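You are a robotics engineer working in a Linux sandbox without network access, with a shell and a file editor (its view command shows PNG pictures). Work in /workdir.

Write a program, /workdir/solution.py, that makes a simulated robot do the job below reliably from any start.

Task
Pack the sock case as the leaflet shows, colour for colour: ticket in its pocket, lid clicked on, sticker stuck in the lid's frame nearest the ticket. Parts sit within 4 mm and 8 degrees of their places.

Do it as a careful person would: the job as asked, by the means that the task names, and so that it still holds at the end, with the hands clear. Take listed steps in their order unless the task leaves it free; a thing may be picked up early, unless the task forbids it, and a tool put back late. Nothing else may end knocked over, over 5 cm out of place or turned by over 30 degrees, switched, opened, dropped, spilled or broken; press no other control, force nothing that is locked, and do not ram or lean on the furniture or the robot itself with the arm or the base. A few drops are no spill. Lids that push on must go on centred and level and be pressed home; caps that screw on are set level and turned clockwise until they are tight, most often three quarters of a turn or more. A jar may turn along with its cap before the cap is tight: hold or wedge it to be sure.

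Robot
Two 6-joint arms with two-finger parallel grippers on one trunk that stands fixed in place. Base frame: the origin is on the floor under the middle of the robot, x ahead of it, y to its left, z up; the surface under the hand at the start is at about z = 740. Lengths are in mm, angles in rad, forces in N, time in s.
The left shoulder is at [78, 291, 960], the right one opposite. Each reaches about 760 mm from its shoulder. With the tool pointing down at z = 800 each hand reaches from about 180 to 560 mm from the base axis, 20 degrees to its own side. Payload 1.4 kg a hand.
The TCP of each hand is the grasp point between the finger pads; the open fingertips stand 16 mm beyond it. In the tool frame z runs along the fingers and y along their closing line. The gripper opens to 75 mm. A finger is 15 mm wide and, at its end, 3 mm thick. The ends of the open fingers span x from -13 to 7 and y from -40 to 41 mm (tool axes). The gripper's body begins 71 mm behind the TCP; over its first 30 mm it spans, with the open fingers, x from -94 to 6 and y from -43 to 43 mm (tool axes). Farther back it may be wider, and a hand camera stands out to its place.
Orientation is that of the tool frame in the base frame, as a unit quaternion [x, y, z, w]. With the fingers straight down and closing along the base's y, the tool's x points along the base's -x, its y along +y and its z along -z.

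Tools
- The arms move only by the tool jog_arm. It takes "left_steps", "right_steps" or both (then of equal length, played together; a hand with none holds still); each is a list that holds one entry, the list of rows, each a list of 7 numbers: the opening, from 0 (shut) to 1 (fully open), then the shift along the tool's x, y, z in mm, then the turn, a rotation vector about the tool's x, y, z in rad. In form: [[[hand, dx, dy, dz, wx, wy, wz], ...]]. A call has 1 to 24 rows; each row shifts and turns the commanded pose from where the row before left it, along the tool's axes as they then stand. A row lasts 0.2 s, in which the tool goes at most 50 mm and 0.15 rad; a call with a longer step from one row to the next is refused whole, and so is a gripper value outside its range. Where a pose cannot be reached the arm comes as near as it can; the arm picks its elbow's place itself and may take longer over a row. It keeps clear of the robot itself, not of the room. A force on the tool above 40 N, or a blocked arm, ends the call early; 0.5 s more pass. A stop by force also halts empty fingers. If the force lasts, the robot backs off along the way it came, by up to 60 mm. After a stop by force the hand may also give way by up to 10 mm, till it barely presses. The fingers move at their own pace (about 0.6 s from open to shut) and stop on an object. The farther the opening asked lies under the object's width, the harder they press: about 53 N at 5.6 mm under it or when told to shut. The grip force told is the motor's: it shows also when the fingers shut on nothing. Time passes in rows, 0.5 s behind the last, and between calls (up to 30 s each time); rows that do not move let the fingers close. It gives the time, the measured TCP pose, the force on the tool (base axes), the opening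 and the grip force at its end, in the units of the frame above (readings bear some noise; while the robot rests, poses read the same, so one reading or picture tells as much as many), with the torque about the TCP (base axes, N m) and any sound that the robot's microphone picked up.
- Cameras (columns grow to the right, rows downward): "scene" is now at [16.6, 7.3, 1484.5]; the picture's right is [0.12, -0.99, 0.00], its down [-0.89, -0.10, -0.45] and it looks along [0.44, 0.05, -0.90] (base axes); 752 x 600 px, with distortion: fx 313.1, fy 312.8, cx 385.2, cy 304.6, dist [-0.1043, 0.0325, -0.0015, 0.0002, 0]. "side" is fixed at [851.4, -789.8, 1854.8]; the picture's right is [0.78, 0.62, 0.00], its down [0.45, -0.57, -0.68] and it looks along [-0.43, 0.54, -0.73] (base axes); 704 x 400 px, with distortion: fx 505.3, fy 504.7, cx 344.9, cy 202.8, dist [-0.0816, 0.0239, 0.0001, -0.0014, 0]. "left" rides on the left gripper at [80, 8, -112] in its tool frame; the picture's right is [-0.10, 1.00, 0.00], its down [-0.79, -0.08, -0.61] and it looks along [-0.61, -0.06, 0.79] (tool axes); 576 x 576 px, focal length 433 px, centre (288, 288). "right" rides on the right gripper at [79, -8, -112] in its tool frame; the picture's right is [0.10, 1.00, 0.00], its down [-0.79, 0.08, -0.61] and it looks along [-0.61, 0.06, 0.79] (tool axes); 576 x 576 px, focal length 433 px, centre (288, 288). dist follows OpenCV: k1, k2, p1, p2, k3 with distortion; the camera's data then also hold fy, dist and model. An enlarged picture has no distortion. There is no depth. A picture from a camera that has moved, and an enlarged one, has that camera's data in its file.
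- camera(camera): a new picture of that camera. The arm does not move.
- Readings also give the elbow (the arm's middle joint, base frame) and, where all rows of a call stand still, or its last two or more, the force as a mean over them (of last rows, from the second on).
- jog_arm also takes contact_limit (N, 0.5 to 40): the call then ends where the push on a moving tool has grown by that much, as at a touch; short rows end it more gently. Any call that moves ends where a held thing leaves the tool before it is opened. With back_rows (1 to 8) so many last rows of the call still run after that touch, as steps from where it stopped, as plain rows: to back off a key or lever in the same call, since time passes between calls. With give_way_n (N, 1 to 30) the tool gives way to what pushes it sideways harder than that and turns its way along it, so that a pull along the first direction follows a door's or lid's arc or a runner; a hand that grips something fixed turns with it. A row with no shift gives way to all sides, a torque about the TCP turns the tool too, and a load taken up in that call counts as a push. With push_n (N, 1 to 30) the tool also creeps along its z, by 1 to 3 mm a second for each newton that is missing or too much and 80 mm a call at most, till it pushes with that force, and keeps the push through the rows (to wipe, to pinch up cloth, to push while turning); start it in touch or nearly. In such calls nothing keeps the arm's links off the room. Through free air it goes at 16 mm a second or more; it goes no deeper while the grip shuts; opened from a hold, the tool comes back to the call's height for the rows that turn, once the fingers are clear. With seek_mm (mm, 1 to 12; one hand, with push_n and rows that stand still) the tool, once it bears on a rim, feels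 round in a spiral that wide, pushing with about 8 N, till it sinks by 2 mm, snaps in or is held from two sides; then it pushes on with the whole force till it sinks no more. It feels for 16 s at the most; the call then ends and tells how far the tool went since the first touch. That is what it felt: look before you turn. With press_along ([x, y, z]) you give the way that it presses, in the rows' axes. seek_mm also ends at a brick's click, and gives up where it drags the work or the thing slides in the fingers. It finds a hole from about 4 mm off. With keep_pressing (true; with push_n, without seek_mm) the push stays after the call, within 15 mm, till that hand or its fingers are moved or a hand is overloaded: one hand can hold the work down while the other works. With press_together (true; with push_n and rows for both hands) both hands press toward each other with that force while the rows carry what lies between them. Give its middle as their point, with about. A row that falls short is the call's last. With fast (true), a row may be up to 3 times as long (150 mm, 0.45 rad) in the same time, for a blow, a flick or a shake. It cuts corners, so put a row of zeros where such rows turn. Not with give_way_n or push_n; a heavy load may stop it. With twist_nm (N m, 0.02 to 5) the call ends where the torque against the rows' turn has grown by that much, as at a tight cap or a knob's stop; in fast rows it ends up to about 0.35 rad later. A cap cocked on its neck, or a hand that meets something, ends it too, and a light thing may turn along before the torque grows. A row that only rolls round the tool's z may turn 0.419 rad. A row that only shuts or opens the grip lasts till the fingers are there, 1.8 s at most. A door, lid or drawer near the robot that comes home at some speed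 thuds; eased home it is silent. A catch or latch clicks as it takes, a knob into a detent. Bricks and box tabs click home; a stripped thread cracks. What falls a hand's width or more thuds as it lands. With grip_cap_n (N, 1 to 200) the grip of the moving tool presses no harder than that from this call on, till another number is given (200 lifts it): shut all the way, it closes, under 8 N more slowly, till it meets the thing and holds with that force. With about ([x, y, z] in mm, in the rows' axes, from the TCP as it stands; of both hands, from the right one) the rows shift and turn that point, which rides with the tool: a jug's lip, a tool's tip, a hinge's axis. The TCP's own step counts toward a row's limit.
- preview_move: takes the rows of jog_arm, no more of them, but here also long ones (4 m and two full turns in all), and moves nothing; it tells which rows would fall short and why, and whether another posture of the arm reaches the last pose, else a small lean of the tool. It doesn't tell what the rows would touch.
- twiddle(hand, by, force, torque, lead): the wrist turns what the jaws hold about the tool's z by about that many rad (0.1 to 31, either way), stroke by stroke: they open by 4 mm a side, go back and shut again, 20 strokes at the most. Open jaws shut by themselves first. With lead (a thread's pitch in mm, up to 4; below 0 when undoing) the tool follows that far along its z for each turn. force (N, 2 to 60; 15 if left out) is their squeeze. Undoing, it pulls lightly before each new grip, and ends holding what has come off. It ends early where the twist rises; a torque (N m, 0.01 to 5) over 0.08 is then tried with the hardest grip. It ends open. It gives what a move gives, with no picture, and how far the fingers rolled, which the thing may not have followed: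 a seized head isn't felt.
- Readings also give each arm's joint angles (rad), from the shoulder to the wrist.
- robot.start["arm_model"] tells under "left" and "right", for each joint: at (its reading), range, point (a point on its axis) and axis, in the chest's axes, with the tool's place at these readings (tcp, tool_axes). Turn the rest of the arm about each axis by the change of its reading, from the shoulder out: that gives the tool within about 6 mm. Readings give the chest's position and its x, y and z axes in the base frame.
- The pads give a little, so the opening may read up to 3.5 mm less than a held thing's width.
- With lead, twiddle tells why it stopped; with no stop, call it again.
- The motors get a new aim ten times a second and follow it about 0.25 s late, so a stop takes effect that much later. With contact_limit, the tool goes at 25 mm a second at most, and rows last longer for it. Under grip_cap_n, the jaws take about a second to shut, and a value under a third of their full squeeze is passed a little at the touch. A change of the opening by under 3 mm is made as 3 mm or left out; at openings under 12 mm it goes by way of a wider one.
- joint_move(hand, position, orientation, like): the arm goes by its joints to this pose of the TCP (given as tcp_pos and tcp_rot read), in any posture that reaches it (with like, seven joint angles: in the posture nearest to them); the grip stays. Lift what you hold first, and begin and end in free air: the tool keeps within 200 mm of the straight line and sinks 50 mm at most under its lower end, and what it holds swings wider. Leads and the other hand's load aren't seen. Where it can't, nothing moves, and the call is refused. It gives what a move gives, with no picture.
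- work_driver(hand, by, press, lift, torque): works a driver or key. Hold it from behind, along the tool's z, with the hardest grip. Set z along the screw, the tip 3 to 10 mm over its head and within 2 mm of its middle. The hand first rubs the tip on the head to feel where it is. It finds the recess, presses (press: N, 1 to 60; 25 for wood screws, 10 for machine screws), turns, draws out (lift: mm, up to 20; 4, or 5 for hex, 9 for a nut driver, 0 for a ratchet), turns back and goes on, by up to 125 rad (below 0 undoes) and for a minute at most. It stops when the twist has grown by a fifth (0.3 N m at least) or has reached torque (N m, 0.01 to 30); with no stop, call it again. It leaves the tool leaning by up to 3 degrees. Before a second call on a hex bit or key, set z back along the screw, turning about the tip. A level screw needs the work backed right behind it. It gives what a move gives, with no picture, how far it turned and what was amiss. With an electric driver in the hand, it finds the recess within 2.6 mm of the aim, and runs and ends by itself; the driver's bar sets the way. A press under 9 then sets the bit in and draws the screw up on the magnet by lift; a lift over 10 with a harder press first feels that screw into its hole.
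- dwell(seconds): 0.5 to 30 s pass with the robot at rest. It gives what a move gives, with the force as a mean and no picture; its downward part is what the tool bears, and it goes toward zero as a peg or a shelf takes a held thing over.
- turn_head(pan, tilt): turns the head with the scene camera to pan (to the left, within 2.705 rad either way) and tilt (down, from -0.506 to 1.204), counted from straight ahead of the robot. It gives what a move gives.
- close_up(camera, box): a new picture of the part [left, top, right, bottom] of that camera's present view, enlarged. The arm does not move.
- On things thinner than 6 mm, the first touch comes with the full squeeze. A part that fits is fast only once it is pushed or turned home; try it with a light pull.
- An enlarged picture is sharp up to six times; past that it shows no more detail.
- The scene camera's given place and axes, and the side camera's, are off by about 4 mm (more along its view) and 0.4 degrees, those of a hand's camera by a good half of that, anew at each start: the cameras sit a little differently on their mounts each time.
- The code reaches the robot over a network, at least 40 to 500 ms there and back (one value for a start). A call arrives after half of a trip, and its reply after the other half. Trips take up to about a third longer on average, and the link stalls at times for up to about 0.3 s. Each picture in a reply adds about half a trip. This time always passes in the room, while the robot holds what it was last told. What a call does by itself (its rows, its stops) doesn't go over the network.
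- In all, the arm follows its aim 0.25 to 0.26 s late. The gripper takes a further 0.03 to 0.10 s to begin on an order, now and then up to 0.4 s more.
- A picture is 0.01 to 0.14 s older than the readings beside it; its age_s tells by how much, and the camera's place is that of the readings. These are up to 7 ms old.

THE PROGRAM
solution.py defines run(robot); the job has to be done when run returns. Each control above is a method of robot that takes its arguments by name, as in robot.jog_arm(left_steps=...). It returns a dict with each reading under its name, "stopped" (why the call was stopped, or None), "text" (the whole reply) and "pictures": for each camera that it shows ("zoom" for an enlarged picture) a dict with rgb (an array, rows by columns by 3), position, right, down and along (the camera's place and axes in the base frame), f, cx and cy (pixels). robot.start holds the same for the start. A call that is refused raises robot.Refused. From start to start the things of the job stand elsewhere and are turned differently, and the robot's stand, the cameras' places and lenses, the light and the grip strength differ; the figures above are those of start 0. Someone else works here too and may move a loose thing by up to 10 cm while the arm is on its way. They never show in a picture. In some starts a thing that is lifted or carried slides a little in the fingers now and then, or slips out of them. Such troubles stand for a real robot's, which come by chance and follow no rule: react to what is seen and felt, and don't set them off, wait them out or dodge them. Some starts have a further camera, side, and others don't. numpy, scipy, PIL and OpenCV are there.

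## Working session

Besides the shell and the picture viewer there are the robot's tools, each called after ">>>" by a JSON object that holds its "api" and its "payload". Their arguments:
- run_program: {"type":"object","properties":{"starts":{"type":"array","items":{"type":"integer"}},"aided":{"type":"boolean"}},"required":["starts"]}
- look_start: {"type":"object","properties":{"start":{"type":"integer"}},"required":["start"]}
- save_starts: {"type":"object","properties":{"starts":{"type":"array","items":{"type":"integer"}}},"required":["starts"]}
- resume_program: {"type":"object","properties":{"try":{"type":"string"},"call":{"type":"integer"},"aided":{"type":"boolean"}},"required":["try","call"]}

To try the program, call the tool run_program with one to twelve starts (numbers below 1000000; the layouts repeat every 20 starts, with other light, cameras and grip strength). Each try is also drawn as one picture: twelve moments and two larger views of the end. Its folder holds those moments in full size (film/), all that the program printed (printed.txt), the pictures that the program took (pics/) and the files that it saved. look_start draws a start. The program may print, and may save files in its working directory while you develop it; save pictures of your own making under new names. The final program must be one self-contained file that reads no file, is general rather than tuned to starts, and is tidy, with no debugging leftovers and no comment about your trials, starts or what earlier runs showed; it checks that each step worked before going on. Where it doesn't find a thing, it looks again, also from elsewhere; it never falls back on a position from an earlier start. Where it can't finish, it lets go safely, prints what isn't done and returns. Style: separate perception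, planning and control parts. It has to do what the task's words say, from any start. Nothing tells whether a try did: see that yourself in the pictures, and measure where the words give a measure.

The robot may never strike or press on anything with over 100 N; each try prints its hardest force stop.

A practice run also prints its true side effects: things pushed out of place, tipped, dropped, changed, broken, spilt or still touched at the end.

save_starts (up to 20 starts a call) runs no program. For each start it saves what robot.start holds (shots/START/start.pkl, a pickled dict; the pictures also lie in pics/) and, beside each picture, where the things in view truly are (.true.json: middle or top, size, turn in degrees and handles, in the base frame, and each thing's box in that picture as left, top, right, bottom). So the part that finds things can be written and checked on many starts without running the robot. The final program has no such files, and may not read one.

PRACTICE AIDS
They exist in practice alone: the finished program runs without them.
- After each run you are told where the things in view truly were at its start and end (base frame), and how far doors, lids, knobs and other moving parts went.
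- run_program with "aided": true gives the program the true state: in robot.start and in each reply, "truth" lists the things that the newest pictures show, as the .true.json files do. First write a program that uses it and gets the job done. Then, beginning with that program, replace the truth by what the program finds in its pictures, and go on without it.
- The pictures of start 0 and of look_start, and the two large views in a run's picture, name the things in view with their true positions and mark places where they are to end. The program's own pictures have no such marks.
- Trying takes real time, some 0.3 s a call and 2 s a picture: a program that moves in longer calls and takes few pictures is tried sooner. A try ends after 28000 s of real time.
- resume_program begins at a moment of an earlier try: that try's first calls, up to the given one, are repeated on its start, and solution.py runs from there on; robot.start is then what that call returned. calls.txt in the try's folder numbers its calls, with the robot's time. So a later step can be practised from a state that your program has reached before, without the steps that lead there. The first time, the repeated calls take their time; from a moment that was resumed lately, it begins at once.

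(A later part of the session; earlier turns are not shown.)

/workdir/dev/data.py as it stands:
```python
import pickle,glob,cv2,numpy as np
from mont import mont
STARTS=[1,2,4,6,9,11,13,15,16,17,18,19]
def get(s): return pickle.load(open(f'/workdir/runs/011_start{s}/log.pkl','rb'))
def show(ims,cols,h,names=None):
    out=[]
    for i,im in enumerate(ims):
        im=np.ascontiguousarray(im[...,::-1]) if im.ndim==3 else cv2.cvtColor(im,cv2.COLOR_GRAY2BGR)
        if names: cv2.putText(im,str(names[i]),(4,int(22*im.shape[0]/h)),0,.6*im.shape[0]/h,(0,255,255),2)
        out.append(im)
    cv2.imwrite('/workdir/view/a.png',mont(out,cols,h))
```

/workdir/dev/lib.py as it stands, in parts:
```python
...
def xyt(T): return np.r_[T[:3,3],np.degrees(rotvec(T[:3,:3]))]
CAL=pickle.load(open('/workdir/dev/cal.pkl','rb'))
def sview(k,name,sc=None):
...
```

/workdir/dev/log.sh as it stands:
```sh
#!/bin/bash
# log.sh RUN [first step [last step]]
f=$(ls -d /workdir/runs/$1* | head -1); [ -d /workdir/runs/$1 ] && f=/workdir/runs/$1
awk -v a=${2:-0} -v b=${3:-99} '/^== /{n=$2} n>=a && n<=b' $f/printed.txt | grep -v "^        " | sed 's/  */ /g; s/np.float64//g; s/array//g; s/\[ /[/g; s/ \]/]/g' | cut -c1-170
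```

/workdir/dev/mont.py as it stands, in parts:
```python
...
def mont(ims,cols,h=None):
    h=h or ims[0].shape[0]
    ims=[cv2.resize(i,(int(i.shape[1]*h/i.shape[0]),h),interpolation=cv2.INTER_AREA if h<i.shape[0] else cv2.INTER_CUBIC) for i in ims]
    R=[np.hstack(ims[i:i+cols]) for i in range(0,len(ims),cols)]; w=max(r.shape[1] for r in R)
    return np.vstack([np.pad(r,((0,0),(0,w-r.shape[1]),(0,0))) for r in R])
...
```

```bash
cd /workdir && dev/log.sh 039_start65 20 20 | cut -c1-170 | tail -n +90 | head -30; for d in runs/03[689]_start*; do echo "$(basename $d) $(dev/log.sh $(basename $d) 20 20 | grep -E 'plan lid| in \[| down | snap |held' | sed 's/held [0-9.]* [0-9]* \(\[[^]]*\]\).*/h\1/; s/\] \[.*/]/' | head -5 | tr '\n' ' ')"; done
```

```text
 in [-1.5 -3.1 10.7 1.5 -2.2 -0.5] [-7.3 -7.1 -2.6]
 down [-1.6 -3.2 1.8 -0.8 0.7 -0.1] [5.1 2.2 2.5]
 press 6.0 [-1.6 -0.5 4.5] [2.7 0.3 1.2 -0.2 0.3 0.3]
 press 9.0 [-1.8 -1.3 9.9] [3.2 0.3 2.7 -0.3 0.3 0.3]
 press 12.0 [-2.4 -1.8 12.8] [4. 0.7 3.9 -0.4 0.4 0.2]
 press 15.0 [-1.8 -1.8 17.2] [4.7 0.9 5. -0.6 0.5 0.2]
 ! heard: snap
 press 18.0 [-0.9 -1.5 22.7] [6.3 2.1 7.1 -0.9 0.8 0.2]
 snap True [-3.2 -3.8 -1.2 -0.9 1. 0.2] [-2.1 -1. -1.7]
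 find case [461.6 -7.4 749. 0. 0. -0.] 0.66
 find case [461.6 -7.4 749. 0. 0. -0.] 0.66
 find case [461.6 -7.5 749. 0. 0. -0.] 0.64
 find lid [463.2 -9.3 789.2 0. 0. -0.1] 0.95
 lid [1.6 -1.8 40.2 0. 0. -0.1]
036_start61  plan lid right 0.66 pitch 45  h[-0.2 -2.7 -1.9 0. 0.1 -0.2]  in [3.1 1.5 11.1 2.3 -2.9 0.1]  down [2.6 2.5 2.5 0. 0.3 -0.]  snap True [1.4 2.5 -0.3 0.1 0.4 0.3] 
036_start71  plan lid right 1.0 pitch 25  h[-0.1 0. -3.1 -0.2 0. 0.1]  in [1.8 2.2 12.7 2.1 -3.2 -0.]  down [2.3 1.9 3.2 0.4 -0.3 -0.1]  snap True [1.9 1.5 1.4 0.4 -0.3 -0.2] 
036_start72  plan lid right 1.0 pitch 30  h[-0.2 -0.8 1.4 0.2 0.2 -0.2]  in [1.2 3.2 15. 2.9 -3. 0.]  down [3.8 3. 3.1 0.7 -0.6 0.2]  snap True [2.5 5.2 1.4 1.4 -0.1 0.3] 
036_start73  plan lid right 0.52 pitch 40  h[-0.1 -0.8 0.1 0.2 0.1 0.2]  in [-0.4 -0.3 13.7 2. -2.8 -0.1]  down [0.3 -0. 3. -0.2 0.4 -0.]  snap True [-0.7 -0.5 1. -0.2 0.5 0.1] 
036_start74  plan lid right 1.0 pitch 25  h[0.2 -1.1 -3.2 0.1 -0.1 0.1]  in [-1.5 -2.1 10.4 1.4 -2.4 -0.1]  down [-1.5 -0.7 3.1 -0.4 0.6 0.1]  snap True [-3.7 -1.2 0.9 -0.4 0.8 0.3] 
036_start75 
036_start77 
036_start78  plan lid right 0.8 pitch 45  h[0. 0.7 0.4 0.4 -0.1 0.2]  in [1.6 1.4 11.2 2.3 -2.8 -0.]  down [1.4 2.5 2.1 0.2 0.2 -0.]  snap True [-0.9 2.6 -0.2 0.3 0.5 0.3] 
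038_start62  plan lid right 1.0 pitch 5  h[-0.6 -2. 1.3 -0.4 0.4 0.1]  in [0.6 -0.8 13. -2.1 2.8 -0.2]  down [-0. 0. 2.3 0.6 -0.1 -0.4]  snap True [0.9 0.5 0.8 0.7 -0.3 -0.4] 
038_start63  plan lid right 1.0 pitch 20  h[-0.7 0.4 0.8 -0.4 0.5 -0.1]  in [-0.5 -0.5 10.6 -1.8 3.1 0.]  down [-0.3 0.2 2.4 0.2 -0.2 -0.1]  snap True [0.4 0.3 1. 0.2 -0.4 -0.1] 
038_start64  plan lid right 0.92 pitch 25  h[-0.6 1.1 1.5 0.3 0.6 -0.2]  in [1.1 2.3 11.8 2.5 -3.1 0.1]  down [0.8 2.5 2.5 0.1 0.1 -0.2]  snap True [0.7 2.4 0.5 0.2 0. -0.3] 
038_start69  plan lid right 1.0 pitch 5  h[-0.6 0.3 0.7 -0. 0.5 0.]  in [-0.2 -0.4 13.3 -2.4 2.9 -0.2]  down [-1.6 -0.3 3.2 -0. 0.1 -0.3]  snap True [-2. -0.4 1.6 -0.1 0.2 -0.2] 
038_start76  plan lid right 1.0 pitch 20  h[-0.4 -3.4 -2.9 -1.1 0.2 -0.2]  in [-0.3 -1.1 12.7 -2.3 2.9 -0.2]  down [0.6 -1.8 3.5 -0.1 -0.2 -0.3]  snap True [1.3 -2.2 1.3 -0.1 -0.2 -0.4] 
038_start79  plan lid right 1.0 pitch 15  h[-0.2 -2.4 -5.3 -0.6 0. -0.1]  in [0.4 0.9 14.3 -2. 2.8 -0.1]  down [1. -0.1 2.3 0.1 -0.5 -0.1]  snap True [2.8 0.6 0.4 0.1 -0.6 -0.1] 
038_start95  plan lid right 1.0 pitch 5  h[-0.4 -0.6 1.8 -0.6 0.3 -0.2]  in [0.4 0.1 12.7 -1.8 2.4 -0.1]  down [0.3 0.5 2.6 0.2 -0.6 -0.1]  snap True [1.8 0.8 1. 0.3 -0.9 -0.1] 
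038_start97  plan lid right 1.0 pitch 15  h[0.1 0.4 1. -0. 0. -0.2]  in [-0.3 1.6 15.4 2.3 -3. 0.1]  down [2.8 0.8 2.8 0.3 0.1 -0.]  snap True [2.4 0.7 1.2 0.4 0.2 0.1] 
039_start60  plan lid right 1.0 pitch 10  h[0.5 -0.9 -0.4 -0.1 -0.4 -0.1]  in [-1.8 -0.9 11.5 1.7 -2.3 0.]  down [-0.8 -1.3 -1.2 -0.2 0.2 -0.1]  snap True [-2.4 -1.2 -1.9 -0.1 0.6 -0.1] 
039_start65  plan lid right 1.0 pitch 15  h[0.2 -0.1 1. 0.1 -0.2 0.1]  in [-0.1 -0. 14.7 2.2 -2.8 -0.2]  down [2.6 3.4 11.4 0.4 -0.8 -0.2]  down [4. 4.3 11.9 0.7 -1.2 -0.] 
039_start66  plan lid right 1.0 pitch 5  h[-0. 0.2 0.4 -0.3 0.1 -0.]  in [-0.9 -1.1 12.6 1.7 -2.6 -0.5]  down [0.1 0.9 11.3 -0.1 -0.2 0.2]  down [0.4 1.5 9. -0.3 -0.5 -0.1] 
039_start67  plan lid right 1.0 pitch 20  h[-0.3 -0.9 0.6 -0.3 0.2 0.2]  in [1.8 -1.5 15.8 1.5 -3.4 -0.3]  down [0.6 4.6 8.9 0.6 0.2 -0.4]  down [1.2 5.4 9.9 1.1 -0.3 -0.5] 
039_start68  plan lid right 0.96 pitch 0  h[-0.4 0.5 0.9 -0.4 0.4 -0.1]  in [0.6 2.4 12.8 2. -2.9 -0.1]  down [1.4 2.1 1.9 -0.1 0.1 0.1]  snap True [0.3 2.5 1.3 0.2 0.1 -0.] 
039_start70  plan lid right 1.0 pitch 20  h[0. -1.7 0.7 -0. 0. -0.1]  in [-0.6 -0.5 12.7 1.8 -2.6 -0.2]  down [-1.4 -0.6 1.8 -0.2 0.6 -0.1]  snap True [-2. -1.1 1.1 -0.2 0.6 -0.1] 
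039_start81  plan lid right 0.5 pitch 45  h[0. -0.1 -0. 0.2 -0.3 -0.1]  in [0.9 2.5 12.7 2.2 -3. -0.1]  down [1.5 2. 2.5 0.3 0.3 0.]  snap True [1.1 1.9 0.5 0.4 0.1 0.] 
039_start98 
```

```bash
cd /workdir && cat src/d_shapes.py | head -135; ls runs/039_start65 | tail -30 | tr '\n' ' '
```

```text
# ---------------------------------------------------------------------------------------------
# The things of the job. Each frame stands on the thing's underside, in its middle; the case's
# x points from the ticket pocket to the back wall, and a card's x is its normal.
# ---------------------------------------------------------------------------------------------

TABLE, MAT, MAT_EDGE = 740.0, 749.0, 108.0
CASE_INNER, CASE_OUTER, CASE_FLANGE = (86.05, 114.9), (88.8, 117.85), (95.15, 124.15)
CASE_FOOT, CASE_FLOOR, CASE_RIM, FLANGE_TOP, FLANGE_FOOT = 3.5, 4.0, 51.0, 40.2, 38.8
POCKET_FRONT, POCKET_HALF, POCKET_TOP = -110.95, 31.15, 29.0
SLOT_X, SLOT_HALF = (-107.7, -103.9), 27.3
POCKET = shift(np.mean(SLOT_X), 0, CASE_FLOOR)


def side_edge(axis, sign, half, z, falling, trim=8.0, step=5.0):
    """The edge along one side of a level rectangle."""
    out, along = np.eye(3)[axis] * sign, np.eye(3)[1 - axis] * half[1 - axis]
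    middle = out * half[axis] + Z * z
    return edge(middle - along, middle + along, out * falling, step, trim)


def silhouette(axis, sign, eye, candidates):
    """Of stacked rectangles (half sizes, height), the one that outlines this side."""
    return max(candidates, key=lambda c: (c[0][axis] - sign * eye[axis]) / max(eye[2] - c[1], 1))


def case_edges(eye):
    layers = [(CASE_OUTER, CASE_RIM), (CASE_FLANGE, FLANGE_TOP), (CASE_FLANGE, FLANGE_FOOT),
              (CASE_OUTER, CASE_FOOT)]
    edges = []
    for axis, sign in itertools.product((0, 1), (1, -1)):
        outline = side_edge(axis, sign, *silhouette(axis, sign, eye, layers), 1)
        if (axis, sign) == (0, -1):
            outline = outline[np.abs(outline[:, 1]) > POCKET_HALF + 8]
        edges += [outline, side_edge(axis, sign, CASE_INNER, CASE_RIM, -1, step=8.0)]
    if (eye[0] + CASE_FLANGE[0]) * (FLANGE_TOP - POCKET_TOP) < 6 * (eye[2] - FLANGE_TOP):
        for x, falling in zip(SLOT_X, (X, -X)):
            edges.append(edge((x, -SLOT_HALF, POCKET_TOP), (x, SLOT_HALF, POCKET_TOP), falling, 5, 3))
        for y in (-POCKET_HALF, POCKET_HALF):
            edges.append(edge((-102, y, POCKET_TOP), (POCKET_FRONT, y, POCKET_TOP), Y * np.sign(y), 2, 1.5))
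    if eye[0] > POCKET_FRONT:
        edges.append(edge((POCKET_FRONT, -POCKET_HALF, POCKET_TOP),
                          (POCKET_FRONT, POCKET_HALF, POCKET_TOP), -X, 5, 3))
    return np.vstack(edges)


CASE = Shape(case_edges, whiteness, 0.04)


def moved_edges(edges, T):
    R = T[:3, :3].T
    return np.hstack([apply(T, edges[:, :3]), edges[:, 3:6] @ R, edges[:, 6:9] @ R])


def box_outline(eye, low, high, step=4.0, trim=1.5):
    """The edges of a box that part a face seen from the eye from one that isn't."""
    bounds, edges = np.array([low, high], float), []
    for (a, b), i, j in itertools.product(((0, 1), (0, 2), (1, 2)), (0, 1), (0, 1)):
        seen_a, seen_b = ((eye[k] - bounds[n, k]) * (2 * n - 1) > 0 for k, n in ((a, i), (b, j)))
        if seen_a != seen_b:
            ends = bounds.copy()
            ends[:, a], ends[:, b] = bounds[i, a], bounds[j, b]
            out = np.eye(3)[a] * (2 * i - 1) + np.eye(3)[b] * (2 * j - 1)
            edges.append(edge(*ends, out, step, min(trim, np.abs(ends[1] - ends[0]).max() / 4)))
    return np.vstack(edges)


class Card:
    """A divider or the ticket: its size, its slot in the rack and how it shows in pictures."""

    def __init__(self, name, length, height, slot, insets, depth, racked, held):
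        self.name, self.length, self.height, self.slot = name, length, height, slot
        self.in_rack = shift(slot, 0, RACK_FLOOR)
        self.insets, self.depth = insets, depth
        self.low, self.high = np.array([-1, -length / 2, 0]), np.array([1, length / 2, height])
        self.racked = Shape(self.racked_edges, racked, 0.04)
        self.held = Shape(self.held_edges, held, 0.04)
        self.top = Shape(self.top_edges, held, 0.04)

    def held_edges(self, eye):
        """The outline, in which the short edges across the card count as much as long ones."""
        outline = box_outline(eye, self.low, self.high, 2.0)
        across = np.abs(outline[:, 3]) > 0.5
        return np.vstack([outline[~across]] + [outline[across]] * 5)

    def top_edges(self, eye):
        outline = self.held_edges(eye)
        return outline[outline[:, 2] > self.height - 15]

    def corners(self):
        return np.array(list(itertools.product(*zip(self.low, self.high))))

    def racked_edges(self, eye):
        outline = box_outline(eye, self.low, self.high, 3.0)
        clear = (np.abs(outline[:, 1]) > RACK_HALF[1] + 8) | (outline[:, 2] > RACK_TOP - RACK_FLOOR)
        top = [edge((x, self.low[1], self.height), (x, self.high[1], self.height), X * x, 7, 2)
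               for x in (-1, 1)]
        ends = [edge((-0.3, y, self.height), (0.3, y, self.height), Y * y, 0.3) for y in (self.low[1], self.high[1])]
        return np.vstack([outline[clear & (outline[:, 2] < self.height)]] + top + ends)


RACK_HALF, RACK_TOP, RACK_FLOOR = (72.5, 60.0), 18.0, 4.0
LONG_DIVIDERS = [Card("long divider", 228.0, 42.0, x, (30, 42), 17, tan, warmth) for x in (62.5, 37.5)]
SHORT_DIVIDERS = [Card("short divider", 169.0, 42.0, x, (28,), 17, tan, warmth) for x in (12.5, -12.5, -37.5)]
TICKET = Card("ticket", 52.0, 66.0, -62.5, (24,), 14, whiteness, whiteness)


def card_on_rim(view, T):
    """Whether something brown crosses the case's white rim, which runs along the x of this pose."""
    points = apply(T, lattice(np.arange(-30, 30, 0.5), (-0.7, 0.7), (0,)))
    warm = view.sample(view.feature(warmth), points).reshape(-1, 2).min(1)
    print("   rim", round(float(warm.max() - np.percentile(warm, 10)), 2))  #D
    return warm.max() - np.percentile(warm, 10) > 0.13


def rack_shape(cards):
    """The rack with these dividers in it."""
    slots = [card.slot for card in cards]
    grooves = [edge((card.slot + x, -RACK_HALF[1], RACK_TOP), (card.slot + x, RACK_HALF[1], RACK_TOP),
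                    -X * x, 8, 4) for card in LONG_DIVIDERS + SHORT_DIVIDERS for x in (-1.2, 1.2)]

    def edges(eye):
        parts = [moved_edges(card.racked_edges(apply(inverse(card.in_rack), eye)), card.in_rack)
                 for card in cards]
        base = np.vstack([box_outline(eye, (-RACK_HALF[0], -RACK_HALF[1], 0), (*RACK_HALF, RACK_TOP))] + grooves)
        clear = (base[:, 0] > max(slots, default=-np.inf) + 28) | (base[:, 0] < min(slots, default=0) - 28)
        return np.vstack(parts + [base[clear]])

    return Shape(edges, tan, 0.04)


LID_HALF, LID_TOP, LID_SEAT = (92.3, 121.3), 39.5, FLANGE_TOP
FRAME_X, FRAME_HALF, FRAME_LINE = 52.0, (27.2, 42.2), 0.8
HANDLE_HALF, HANDLE_HEIGHT = (6.0, 44.5), 19.5


d196_lid.png d197_stuck.pkl d197_stuck.png film film.png pics printed.txt solution.py start.pkl state00.pkl state01.pkl state02.pkl state03.pkl state04.pkl state05.pkl state06.pkl state07.pkl state08.pkl state09.pkl state10.pkl state11.pkl state12.pkl state13.pkl state14.pkl state15.pkl state16.pkl state17.pkl state19.pkl state20.pkl state21.pkl 
```

```bash
cd /workdir && cat dev/mont.py; ls runs/039_start65/pics | grep png | tail -75 | tr '\n' ' '; ls runs/039_start65 | grep 'd1[5-9].*png' | tr '\n' ' '
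```

```text
import sys,cv2,numpy as np,glob
def mont(ims,cols,h=None):
    h=h or ims[0].shape[0]
    ims=[cv2.resize(i,(int(i.shape[1]*h/i.shape[0]),h),interpolation=cv2.INTER_AREA if h<i.shape[0] else cv2.INTER_CUBIC) for i in ims]
    R=[np.hstack(ims[i:i+cols]) for i in range(0,len(ims),cols)]; w=max(r.shape[1] for r in R)
    return np.vstack([np.pad(r,((0,0),(0,w-r.shape[1]),(0,0))) for r in R])
if __name__=='__main__':
    d,cols,h=sys.argv[1],int(sys.argv[2]),int(sys.argv[3]); ims=[]
    d=glob.glob(f'/workdir/runs/{d}*')[0]
    for n in sys.argv[4:]:
        f=(glob.glob(f'{d}/pics/{int(n):03d}_*.png') if n.isdigit() else glob.glob(f'{d}/{n}'))[0]; im=cv2.imread(f); cv2.putText(im,n,(4,18),0,.6,(0,255,255),2); ims.append(im)
    cv2.imwrite('/workdir/view/a.png',mont(ims,cols,h))
639_zoom.png 640_zoom.png 641_zoom.png 642_zoom.png 643_zoom.png 644_zoom.png 645_zoom.png 646_zoom.png 647_zoom.png 649_zoom.png 650_zoom.png 651_zoom.png 652_zoom.png 653_zoom.png 657_right.png 663_right.png 665_right.png 680_zoom.png 681_zoom.png 682_zoom.png 686_right.png 692_right.png 704_zoom.png 715_zoom.png 719_right.png 727_zoom.png 738_zoom.png 742_right.png 749_zoom.png 759_zoom.png 764_right.png 772_zoom.png 782_zoom.png 786_right.png 796_zoom.png 809_right.png 814_zoom.png 815_zoom.png 816_zoom.png 817_zoom.png 818_zoom.png 819_zoom.png 820_zoom.png 821_zoom.png 822_zoom.png 823_zoom.png 824_zoom.png 825_zoom.png 826_zoom.png 827_zoom.png 828_zoom.png 829_zoom.png 830_zoom.png 831_zoom.png 832_zoom.png 833_zoom.png 837_right.png 847_right.png 858_zoom.png 868_right.png 873_zoom.png 874_zoom.png 875_zoom.png 876_zoom.png 877_zoom.png 878_zoom.png 879_zoom.png 883_left.png 895_left.png 897_zoom.png 902_zoom.png 909_zoom.png 921_zoom.png 925_right.png 959_zoom.png d150_held.png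 d151_case.png d152_case.png d153_held.png d154_case.png d155_case.png d156_held.png d157_case.png d158_case.png d159_held.png d160_case.png d161_case.png d162_held.png d163_case.png d164_case.png d165_case.png d166_case.png d167_case.png d168_lid.png d169_lid.png d170_lid.png d171_lid.png d172_case.png d173_case.png d174_case.png d175_case.png d176_lid.png d177_lid.png d178_lid.png d179_lid.png d180_lid.png d181_held.png d182_case.png d183_case.png d184_case.png d185_case.png d186_lid.png d187_lid.png d188_sticker's block.png d189_sticker.png d190_lid.png d191_stheld.png d192_stheld.png d193_lid.png d194_stuck.png d195_lid.png d196_lid.png d197_stuck.png 
```

```bash
cd /workdir && python3 dev/mont.py 039_start65 3 480 704 727 796 'd150*png' 'd151*png' 809
```

```text
(no output)
```

View /workdir/view/a.png

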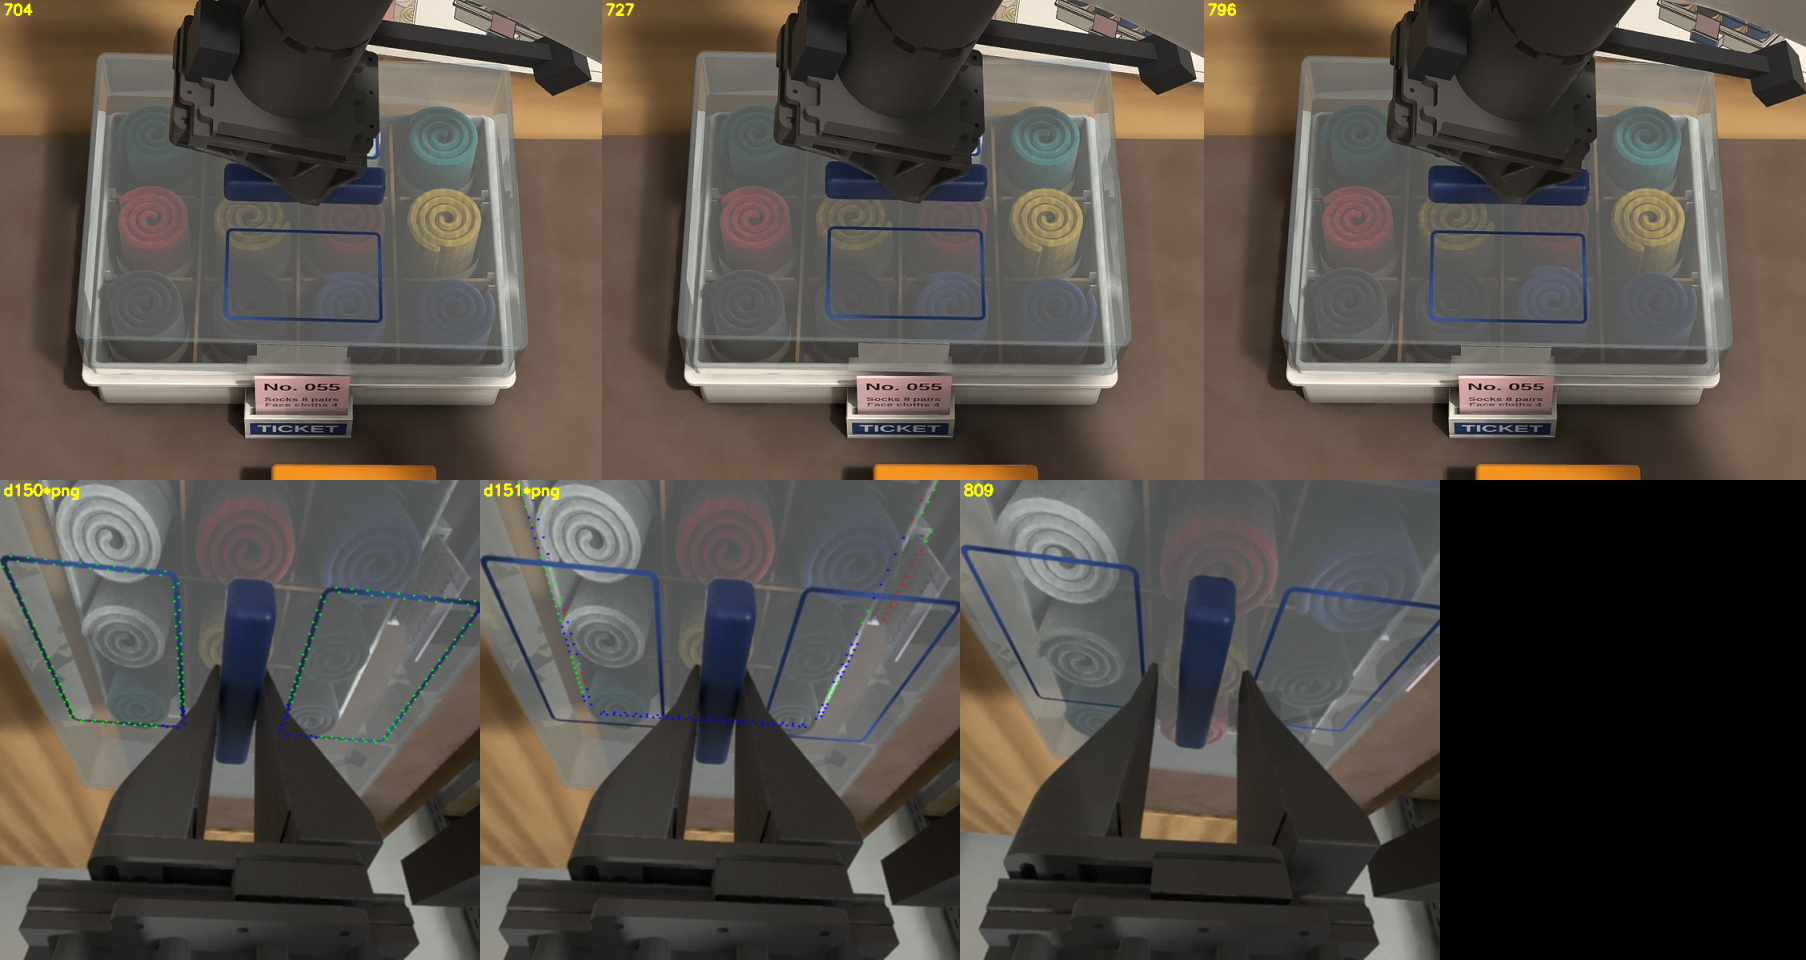

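```bash
cd /workdir && cat > /tmp/z.py <<'E'
import cv2,sys,numpy as np
sys.path.insert(0,'/workdir/dev')
from mont import mont
ims=[]
for n in (704,727,749,772,796,858):
    im=cv2.imread(f'/workdir/runs/039_start65/pics/{n}_zoom.png'); h,w=im.shape[:2]
    c=im[int(h*.62):int(h*.9),int(w*.7):int(w*.92)]
    c=cv2.resize(c,None,fx=3,fy=3,interpolation=cv2.INTER_CUBIC); cv2.putText(c,str(n),(4,18),0,.6,(0,255,255),2); ims.append(c)
cv2.imwrite('/workdir/view/a.png',mont(ims,3))
E
python3 /tmp/z.py; sed -n 135,190p src/d_shapes.py; cat dev/lib.py
```

```text
def lid_edges(eye):
    edges = []
    for x, axis, sign, falling in itertools.product((-FRAME_X, FRAME_X), (0, 1), (1, -1), (1, -1)):
        line = side_edge(axis, sign, np.add(FRAME_HALF, falling * FRAME_LINE), LID_TOP, falling, 4)
        edges.append(moved_edges(line, shift(x)))
    return np.vstack(edges)


def handle_edges(eye):
    return box_outline(eye, (-HANDLE_HALF[0], -HANDLE_HALF[1], LID_TOP),
                       (*HANDLE_HALF, LID_TOP + HANDLE_HEIGHT - 1), trim=3)


LID = Shape(lid_edges, blueness, 0.03)
HANDLE = Shape(handle_edges, blueness, 0.06)

STICKER_HALF, BLOCK_HALF, BLOCK_TOP = (22.0, 35.0), (28.8, 44.4), 50.0
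STICKER_ON_BLOCK = shift(-17, 37.5, BLOCK_TOP + 0.5)
STICKER_EDGES = np.vstack([side_edge(axis, sign, STICKER_HALF, 0, 1, 2, 2.5)
                           for axis, sign in itertools.product((0, 1), (1, -1))])
STICKER = Shape(lambda eye: STICKER_EDGES, whiteness, 0.1)
STICKER_END = Shape(lambda eye: STICKER_EDGES[STICKER_EDGES[:, 1] < -10], paper, 0.12)
STUCK_STICKER = Shape(STICKER.edges, paper, 0.12)
BLOCK = Shape(lambda eye: box_outline(eye, (-BLOCK_HALF[0], -BLOCK_HALF[1], 0),
                                      (*BLOCK_HALF, BLOCK_TOP - 0.5), trim=4), warmth, 0.1)


def finger_corners(gap, sign):
    """One finger's outline in the tool frame: the pad's far side, then the back from the tip."""
    corners = np.array([(-32.3, 0, -20), (-16.4, 0, 4), (-5.4, 0, 16), (5.8, 0, 16),
                        (5.8, 2.7, 16), (5.8, 7.2, -10), (6.7, 16.3, -35)])
    return (corners + Y * (gap / 2 + 0.75)) * [1, sign, 1]


def finger_shape(gap):
    edges = []
    for sign in (1, -1):
        corners = finger_corners(gap, sign)
        ways = (sign * Y, sign * Y, sign * Y, -Z, -sign * Y, -sign * Y)
        edges += [edge(a, b, way, 2.5, 0.8) for a, b, way in zip(corners, corners[1:], ways)]
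    return Shape(lambda eye: np.vstack(edges), brightness, 0.08)


def cover_gripper(view, hand, gap):
    """Masks the fingers and the gripper's body in the picture of the hand at this pose."""
    for sign in (1, -1):
        corners = finger_corners(gap, sign)
        root = [(-70, sign * gap / 2, -70), (8, sign * (gap / 2 + 36), -70)]
        view.cover(apply(hand, np.vstack([corners[:-1], root[0], corners[-2] - 50 * Z])), 7)
        view.cover(apply(hand, np.vstack([corners[-2:], root])), 7)
    view.cover(apply(hand, [(x, y, z) for x, z in ((14, -66), (-60, -95)) for y in (-90, 90)]))


import glob,pickle,time,sys
exec(''.join(open(f).read() for f in sorted(glob.glob('/workdir/src/*.py'))))
from data import *
np.set_printoptions(suppress=True,precision=2,linewidth=170)
def overlay(view,shape,T,k=1,im=None):
    im=cv2.resize(view.rgb,None,fx=k,fy=k,interpolation=cv2.INTER_CUBIC) if im is None else im
    P,uv,n=project_edges(view,shape.seen_from(view,T),T); ok=view.shows(uv)
    off=edge_offsets(view.feature(shape.feature),uv,n,3,shape.contrast)
    for u,o,s in zip(uv,off,ok):
        if np.abs(u).max()<3000: cv2.circle(im,(int((u[0]*k-.5)*16),int((u[1]*k-.5)*16)),20,(0,0,255) if not s else (0,255,0) if abs(o)<1 else (255,0,0),-1,cv2.LINE_AA,4)
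    return im
def xyt(T): return np.r_[T[:3,3],np.degrees(rotvec(T[:3,:3]))]
CAL=pickle.load(open('/workdir/dev/cal.pkl','rb'))
def sview(k,name,sc=None):
    v=View((sc or get(k)[2])[name]); v.T=CAL[k]['C']@v.T; return v
def planim(v,T,x0,x1,y0,y1,z,res=.25,gamma=.7,grid=10):
    xs=np.arange(x1,x0,-res)-res/2; ys=np.arange(y1,y0,-res)-res/2
    P=np.stack([*np.meshgrid(xs,ys,indexing='ij'),np.full((len(xs),len(ys)),z)],-1)
    im=(255*(v.sample(v.rgb,apply(T,P))/255.)**gamma).astype(np.uint8)
    for x in np.arange(np.ceil(x0/grid)*grid,x1,grid):
        r=int((x1-x)/res); cv2.line(im,(0,r),(8,r),(0,255,255)); cv2.putText(im,'%d'%x,(9,r+4),0,.35,(0,255,255))
        for y in np.arange(np.ceil(y0/grid)*grid,y1,grid): cv2.circle(im,(int((y1-y)/res),r),1,(0,255,255),-1)
    for y in np.arange(np.ceil(y0/grid/2)*grid*2,y1,grid*2): cv2.putText(im,'%d'%y,(int((y1-y)/res)-10,10),0,.35,(0,255,255))
    return im
LAYOUT={0:(0,0),3:(0,0),5:(0,0),7:(0,0),16:(0,0),19:(0,0),4:(0,50),10:(0,50),6:(0,-50),2:(0,-100),8:(0,-100),9:(0,-100),1:(100,100),13:(100,100),18:(100,100),11:(-50,100),12:(-50,100),14:(-50,100),15:(-50,-100),17:(-50,50)}
class FakeRobot:
    def __init__(s,start): s.start=start
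def arms_of(k):
    r=FakeRobot(get(k)[0]); out=[]
    for side in ('left','right'):
        a=Arm(r,side); c=CAL[k][side]; a.calibration.x,a.calibration.root=c[0],c[1]; out.append(a)
    return out
def load(pattern):
    f=sorted(glob.glob('/workdir/runs/'+pattern+'*.pkl'))[0]; d,Ts=pickle.load(open(f,'rb'))
    v=View.__new__(View); v.__dict__=d; return v,Ts[0]
def bench_of(run,i):
    folder='/workdir/runs/'+run
    b=Bench(FakeRobot(pickle.load(open(folder+'/start.pkl','rb'))))
    arms,state,b.scene.correction,slots,_=pickle.load(open(folder+'/state%02d.pkl'%i,'rb'))
    for arm,(a,c,t) in zip(b.arms,arms):
        arm.__dict__.update(a); arm.calibration.__dict__.update(c); arm.trail.__dict__.update(t)
    b.__dict__.update(state); b.racked=[c for c in b.racked if c.slot in slots]
    return b
```

View /workdir/view/a.png

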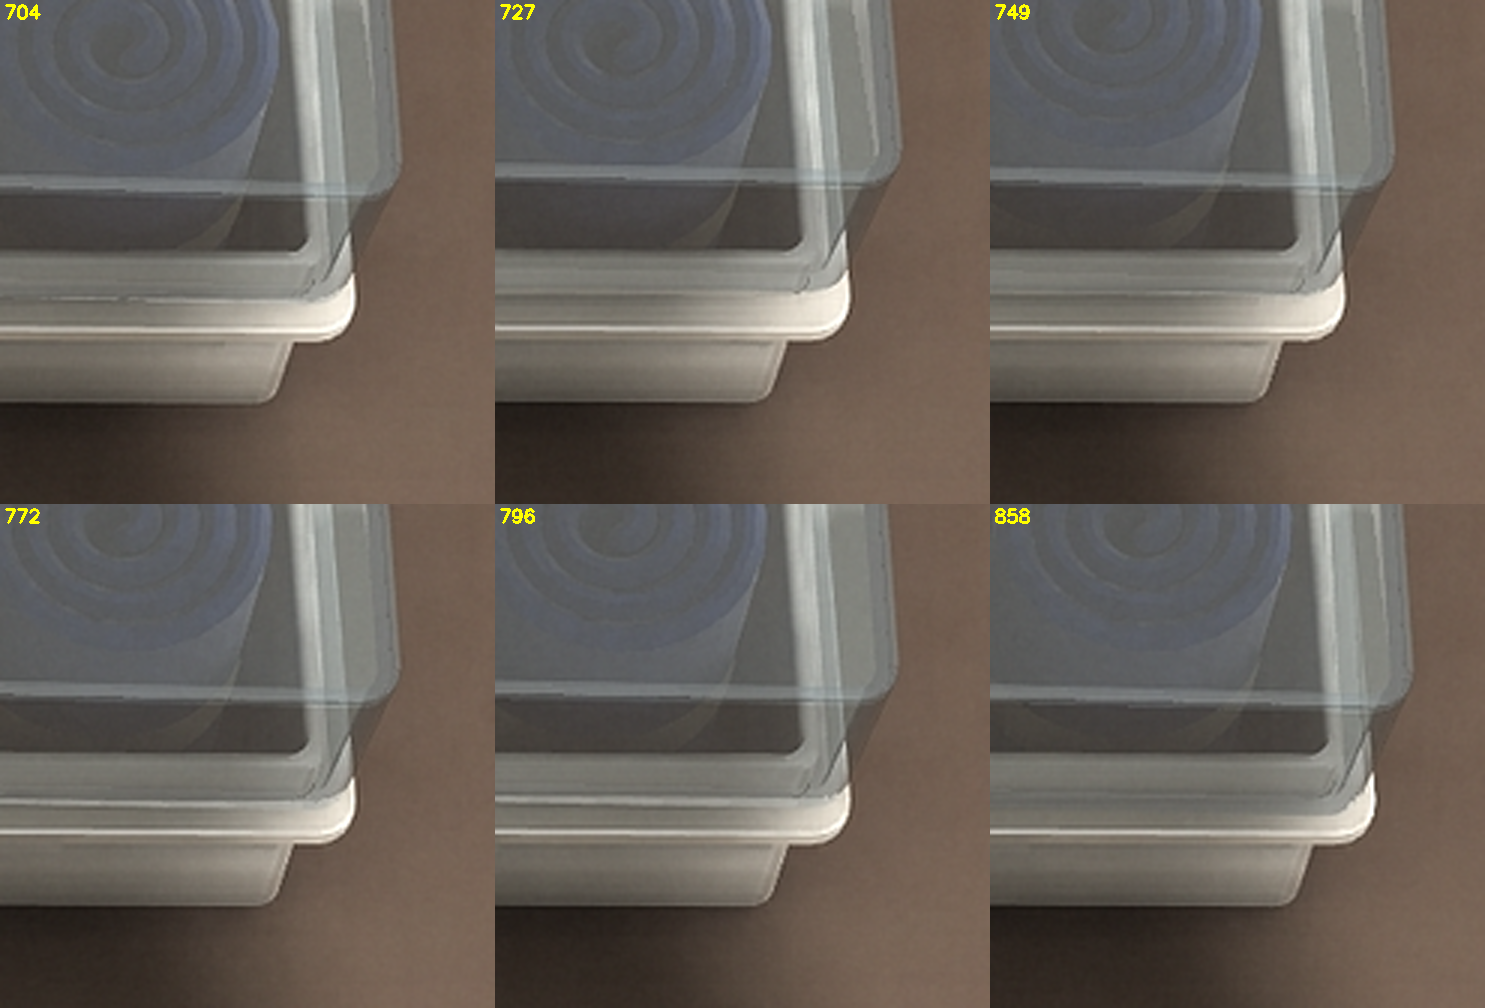

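```bash
cd /workdir && dev/log.sh 039_start68 1 2 | grep -v "settle [0-5] " | cut -c1-120 | head -120
```

```text
== 1 the long divider in its place 87.6
 find case [456.7 -107.5 749. 0. 0. 0.3] 0.94
 find rack [286. -408.3 749. 0. 0. 0.3] 0.85
 plan long divider right 1.0 pitch 5
 sight rack 0.47 157 [-3.7 2. 0.7 -0.3 0.5 -0.3]
 racked 0.56 27 [0.1 0. -0. -0. 0.1 0.1]
 gap 1.1 [0.2 -0.3 -0.4 0.2 -0. -0.]
 held 0.8 31 [0.5 -3.1 1. -0.3 -0.5 0.1] | 0.75 30 [0.5 0.9 -2.9 2.1 -0.7 0.1]
 sight case 0.8 131 [-0.6 0.7 -0.3 0.3 0. 0.2]
 at [0.9 4.3 44.7] [-5.5 -0.2 0.] [-3.4 0.7 6.2]
 at [0.1 3.1 44.6] [-6.3 -0.2 -0.2] [0.2 4. 10.2]
 at [-1.3 0.8 44.3] [-0.4 0.3 -0.3] [-8.8 -2.2 5.3]
 at [-1.4 -0.2 44.] [-0.2 0.3 -0.2] [-3.3 2.3 9.4]
 at [-1.8 -0.5 43.7] [-0.1 0.4 -0.1] [-2.1 2.9 11.5]
 pivot 1.0 9 -0.0
 sight case 0.81 113 [1.5 -2.6 -1.1 0.1 -0.1 -0.1]
 at [-0.3 2.8 43.9] [-0.2 0.2 0.3] [-2.1 2.9 11.5]
 at [-0.3 2.8 43.9] [-0.2 0.2 0.3] [-2.1 2.9 11.5]
 pivot 1.0 9 -0.1
 sight case 0.81 111 [1.4 -3.8 -2.9 0.1 -0. -0.2]
 at [-2.5 0.7 43.7] [0.1 0.5 -0.7] [-1.4 4.8 18.7]
 pivot 1.0 9 -0.2
 sight case 0.79 116 [1.5 -3.8 -0.7 -0. -0. -0.2]
 settle 8 [-0.8 -2.5 1.7 -0.1 0.5 0.4]
 at [-3.1 5. 44.] [-5.7 0.5 0.2] [0.3 1.7 7.3]
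 at [1.1 -2.7 44.8] [-6.4 0.2 0.6] [3.9 2.3 1.6]
 at [0.8 -3.8 44.5] [0.2 0.5 0.1] [-6.7 -1.6 5.1]
 at [0.7 -3.8 44.1] [0.2 0.4 0.3] [0.5 3. 11.]
 at [-0.1 -4. 44.] [0.1 0.7 0.4] [2.2 3.8 14.4]
 pivot 1.0 9 -0.0
 sight case 0.82 112 [1.4 -3.4 -1.6 0.2 0. -0.1]
 at [0.2 -6.5 44.4] [0.4 0.6 0.3] [2.2 3.8 14.4]
 at [0.2 -6.5 44.4] [0.4 0.6 0.3] [2.2 3.8 14.4]
 pivot 1.0 9 -0.0
 sight case 0.81 108 [1.7 -4.3 -3.1 0.1 0. -0.2]
 at [-1.5 -7.9 44.2] [0.1 0.7 -0.8] [-2.7 3.6 19.1]
 pivot 1.0 9 -0.2
 sight case 0.78 112 [1.2 -3.7 -0.1 0.2 0.1 -0.1]
 settle 8 [-0.7 1.6 1.3 -0. 0.1 -0.1]
 at [-1.3 6.1 43.2] [-5.9 0.2 0.1] [-1.5 3.6 9.5]
 at [-6.5 -6.4 43.8] [-6.3 1.5 0.3] [5.2 3.2 4.9]
 at [-6.3 -6.7 43.8] [-0.1 1.3 0.3] [-6.9 -1.9 6.8]
 at [-6.5 -6.4 43.1] [-0.1 1.3 -0.] [2.4 1.3 15.]
 at [-7. -6.3 43.] [0.1 1.8 -0.] [1.3 1.6 15.1]
 pivot 1.0 9 -0.1
 sight case 0.78 101 [1.8 -3.2 -1.6 0.3 0. -0.2]
 at [-5.8 -6.9 43.9] [0.3 1.6 0.1] [1.3 1.6 15.1]
 at [-5.8 -6.9 43.9] [0.3 1.6 0.1] [1.3 1.6 15.1]
 pivot 1.0 9 -0.1
 sight case 0.78 101 [1.3 -4.1 -3.1 0.3 0.1 -0.2]
 at [-6.1 -7.1 43.6] [-0. 1.8 0.4] [-0.3 3.8 22.3]
 pivot 1.0 9 -0.3
 sight case 0.8 111 [1. -3.5 0.2 0.2 0.1 -0.1]
Working on the long divider in its place: the long divider doesn't go down
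 find case [459. -110.5 749. 0. 0. 0.3] 0.94
 held 0.8 30 [0.5 -3. 0.8 -0.2 -0.6 0.1] | 0.75 29 [0.6 1.2 -3.3 2.3 -0.8 0.1]
 sight case 0.81 127 [0.2 0.8 0.3 0.3 -0.1 0.1]
 at [-1.8 3.3 43.4] [-5.7 0.2 -0.] [2.8 0. 5.9]
 at [-2.5 -6.2 44.5] [-5.5 0.7 -0.3] [5.5 1.3 0.2]
 at [-1.9 -7.4 44.5] [1. 0.6 -0.2] [-6.6 -3.1 4.]
 at [-2.6 -8.1 44.1] [0.9 0.7 0.] [2.9 3.6 12.]
 at [-2.3 -8.3 42.6] [0.7 0.8 -0.1] [2.7 2.6 13.6]
 pivot 1.0 9 -0.2
 sight case 0.83 110 [0.3 -1.7 -1.7 0.2 0. -0.1]
 at [-2.7 -8. 44.3] [0.7 0.8 0.2] [2.7 2.6 13.6]
 at [-2.7 -8. 44.3] [0.7 0.8 0.2] [2.7 2.6 13.6]
 pivot 1.0 9 -0.2
 sight case 0.8 106 [0. -2.6 -3.5 0.1 0.1 -0.1]
 at [-3.4 -8.4 43.8] [-0.6 0.9 -0.7] [0.2 3.4 21.3]
 pivot 1.0 9 -0.2
 sight case 0.78 116 [-0.1 -1.9 -0.1 0.2 0.1 -0.1]
 at [0.9 4.2 43.1] [-5.3 -0.1 -0.3] [-2.4 -0.1 8.3]
 at [-0.2 0.4 44.2] [-7. 0.3 0.] [6.9 2.8 2.6]
 at [-0.3 -1.1 43.4] [-0.2 -0. 0.] [-7.4 -2.2 5.6]
 at [-0.6 -1.2 42.7] [-0.1 -0.1 0.3] [0.5 3.6 13.]
 at [-0.9 -1.4 42.6] [-0.1 -0. 0.3] [1.8 4.9 15.2]
 pivot 1.0 9 -0.1
 sight case 0.83 115 [1.3 -3. -1.3 0.2 0. -0.1]
 at [0.3 -1.5 43.5] [-0. -0.2 0.4] [1.8 4.9 15.2]
 at [0.3 -1.5 43.5] [-0. -0.2 0.4] [1.8 4.9 15.2]
 pivot 1.0 9 -0.1
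 sight case 0.8 110 [1.1 -4. -3.4 0.1 -0. -0.2]
 at [-1.2 -2.1 43.1] [-0.8 0.3 -0.8] [-3.5 3.3 20.2]
 pivot 1.0 9 0.1
 sight case 0.8 119 [-0.9 -2.1 -2. 0.1 0.2 -0.1]
 at [-1.4 4.6 43.8] [-5. 0.3 0.1] [1.7 -0.6 12.1]
 at [-1.7 1.9 44.8] [-8. 0.6 0.3] [4.5 3.8 7.7]
 at [-2.1 0.3 43.9] [-0.8 0.3 0.4] [-6.9 -0.5 8.6]
 at [-2.9 -1.1 43.3] [-0.3 0.6 -0.2] [1.4 5.8 17.7]
 at [-3.1 -1.4 43.] [-0.3 0.9 -0.2] [1.3 4.5 18.]
 pivot 1.0 9 -0.0
 sight case 0.82 113 [2.3 -4.7 -2.2 0.2 -0. -0.2]
 at [-0. 1.3 42.8] [-0.1 0.7 0.2] [1.3 4.5 18.]
 at [-0. 1.3 42.8] [-0.1 0.7 0.2] [1.3 4.5 18.]
 pivot 1.0 9 -0.1
 sight case 0.8 108 [2.2 -6. -4.1 0.1 -0.1 -0.3]
 at [-1.5 0.7 42.3] [-0.3 0.6 -0.8] [-2.6 5.7 22.7]
 pivot 1.0 9 0.2
 sight case 0.79 118 [0.9 -4.1 -2.8 0. 0.1 -0.2]
Working on the long divider in its place: the long divider doesn't go down
 find case [461.5 -113.7 749. 0. 0. 0.1] 0.96
 held 0.81 35 [0.6 0.8 -0.8 0.3 -0.8 0.1] | 0.85 37 [0.6 1.4 -3.7 2.3 -0.9 0.1]
 sight case 0.81 128 [-0.5 0.4 -0.6 0.2 0. 0.1]
 at [-0.4 3.8 42.8] [-5.3 0. 0.1] [1.8 -1. 5.]
 at [-4.4 -4.1 46.8] [-6.6 0.8 -0.3] [6.9 2.4 -0.6]
 at [-1.6 -5.7 44.1] [0.5 0. -0.5] [-7.8 -2.7 0.4]
 at [-2.4 -5.3 43.3] [0.5 0.1 -0.1] [2.1 1.4 9.]
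 at [-2.4 -6.1 42.9] [0.6 0.1 -0.1] [2. 2.4 9.9]
 pivot 0.73 8 0.3
 sight case 0.81 109 [0.4 -1.8 -1.2 0.2 0. -0.1]
 at [-1.6 -5.9 42.5] [0.6 0.1 0.1] [2. 2.4 9.9]
 at [-1.6 -5.9 42.5] [0.6 0.1 0.1] [2. 2.4 9.9]
 pivot 0.73 8 0.3
 sight case 0.81 105 [-0.2 -0.9 -2. 0.3 0.1 -0.1]
 at [-3.8 -8.8 42.6] [1.7 0.7 -0.3] [1.3 2.7 15.2]
 pivot 0.73 8 0.3
 sight case 0.79 105 [0.2 -2.1 -2.2 0.1 -0. -0.]
 at [-4. -8.6 42.1] [-0.5 0.7 -1.6] [1.4 2.6 15.9]
 pivot 0.73 8 0.2
 sight case 0.8 124 [-1.2 -0.9 -1.3 0.1 0.1 0.]
```

```bash
cd /workdir && ls runs/039_start68 | grep 'd0[0-4].*png' | tr '\n' ' '; grep -n "Working on\|^== " runs/039_start68/printed.txt | cut -c1-140 | head -40; python3 dev/mont.py 039_start68 3 576 'd016*png' 'd017*png' 'd018*png' 'd019*png' 'd020*png' 'd021*png'
```

```text
d001_case.png d002_rack.png d003_lid.png d004_sticker's block.png d005_cal.png d006_cal.png d007_cal.png d008_cal.png d009_cal.png d010_cal.png d011_cal.png d012_cal.png d013_case.png d014_rack.png d015_rack.png d016_racked.png d017_held.png d018_case.png d019_case.png d020_case.png d021_case.png d022_case.png d023_case.png d024_case.png d025_case.png d026_case.png d027_case.png d028_case.png d029_held.png d030_case.png d031_case.png d032_case.png d033_case.png d034_case.png d035_case.png d036_case.png d037_case.png d038_case.png d039_case.png d040_case.png d041_held.png d042_case.png d043_case.png d044_case.png d045_case.png d046_case.png d047_case.png d048_case.png d049_case.png 1:== 0 the things found and within reach 0.0
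19:== 1 the long divider in its place 87.6
99:Working on the long divider in its place: the long divider doesn't go down
154:Working on the long divider in its place: the long divider doesn't go down
225:Working on the long divider in its place: the long divider doesn't go down
301:Working on the long divider in its place: the long divider doesn't go down
335:== 2 the long divider in its place 814.1
390:== 3 the short divider in its place 943.4
406:Working on the short divider in its place: the fingers don't get round the short divider
436:== 4 the short divider in its place 1041.2
468:== 5 the short divider in its place 1118.2
509:== 6 the rolls in the middle of their cells 1195.8
511:== 6 a teal roll in its cell 1195.8
525:== 7 a white roll in its cell 1244.4
546:== 8 a white roll in its cell 1298.6
573:== 9 a teal roll in its cell 1396.8
608:== 10 a red roll in its cell 1504.3
628:== 11 a yellow roll in its cell 1583.1
648:== 12 a red roll in its cell 1670.4
662:== 13 a yellow roll in its cell 1729.7
689:== 14 a black roll in its cell 1818.6
723:== 15 a black roll in its cell 1907.5
750:== 16 a blue roll in its cell 1993.7
764:== 17 a blue roll in its cell 2041.3
791:== 18 recheck
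816:== 19 the ticket in its place 2139.1
832:Working on the ticket in its place: the fingers don't get round the ticket
852:Working on the ticket in its place: the ticket doesn't go into its pocket
868:== 20 the lid clicked on 2364.0
892:== 21 the sticker stuck in its frame 2433.5
```

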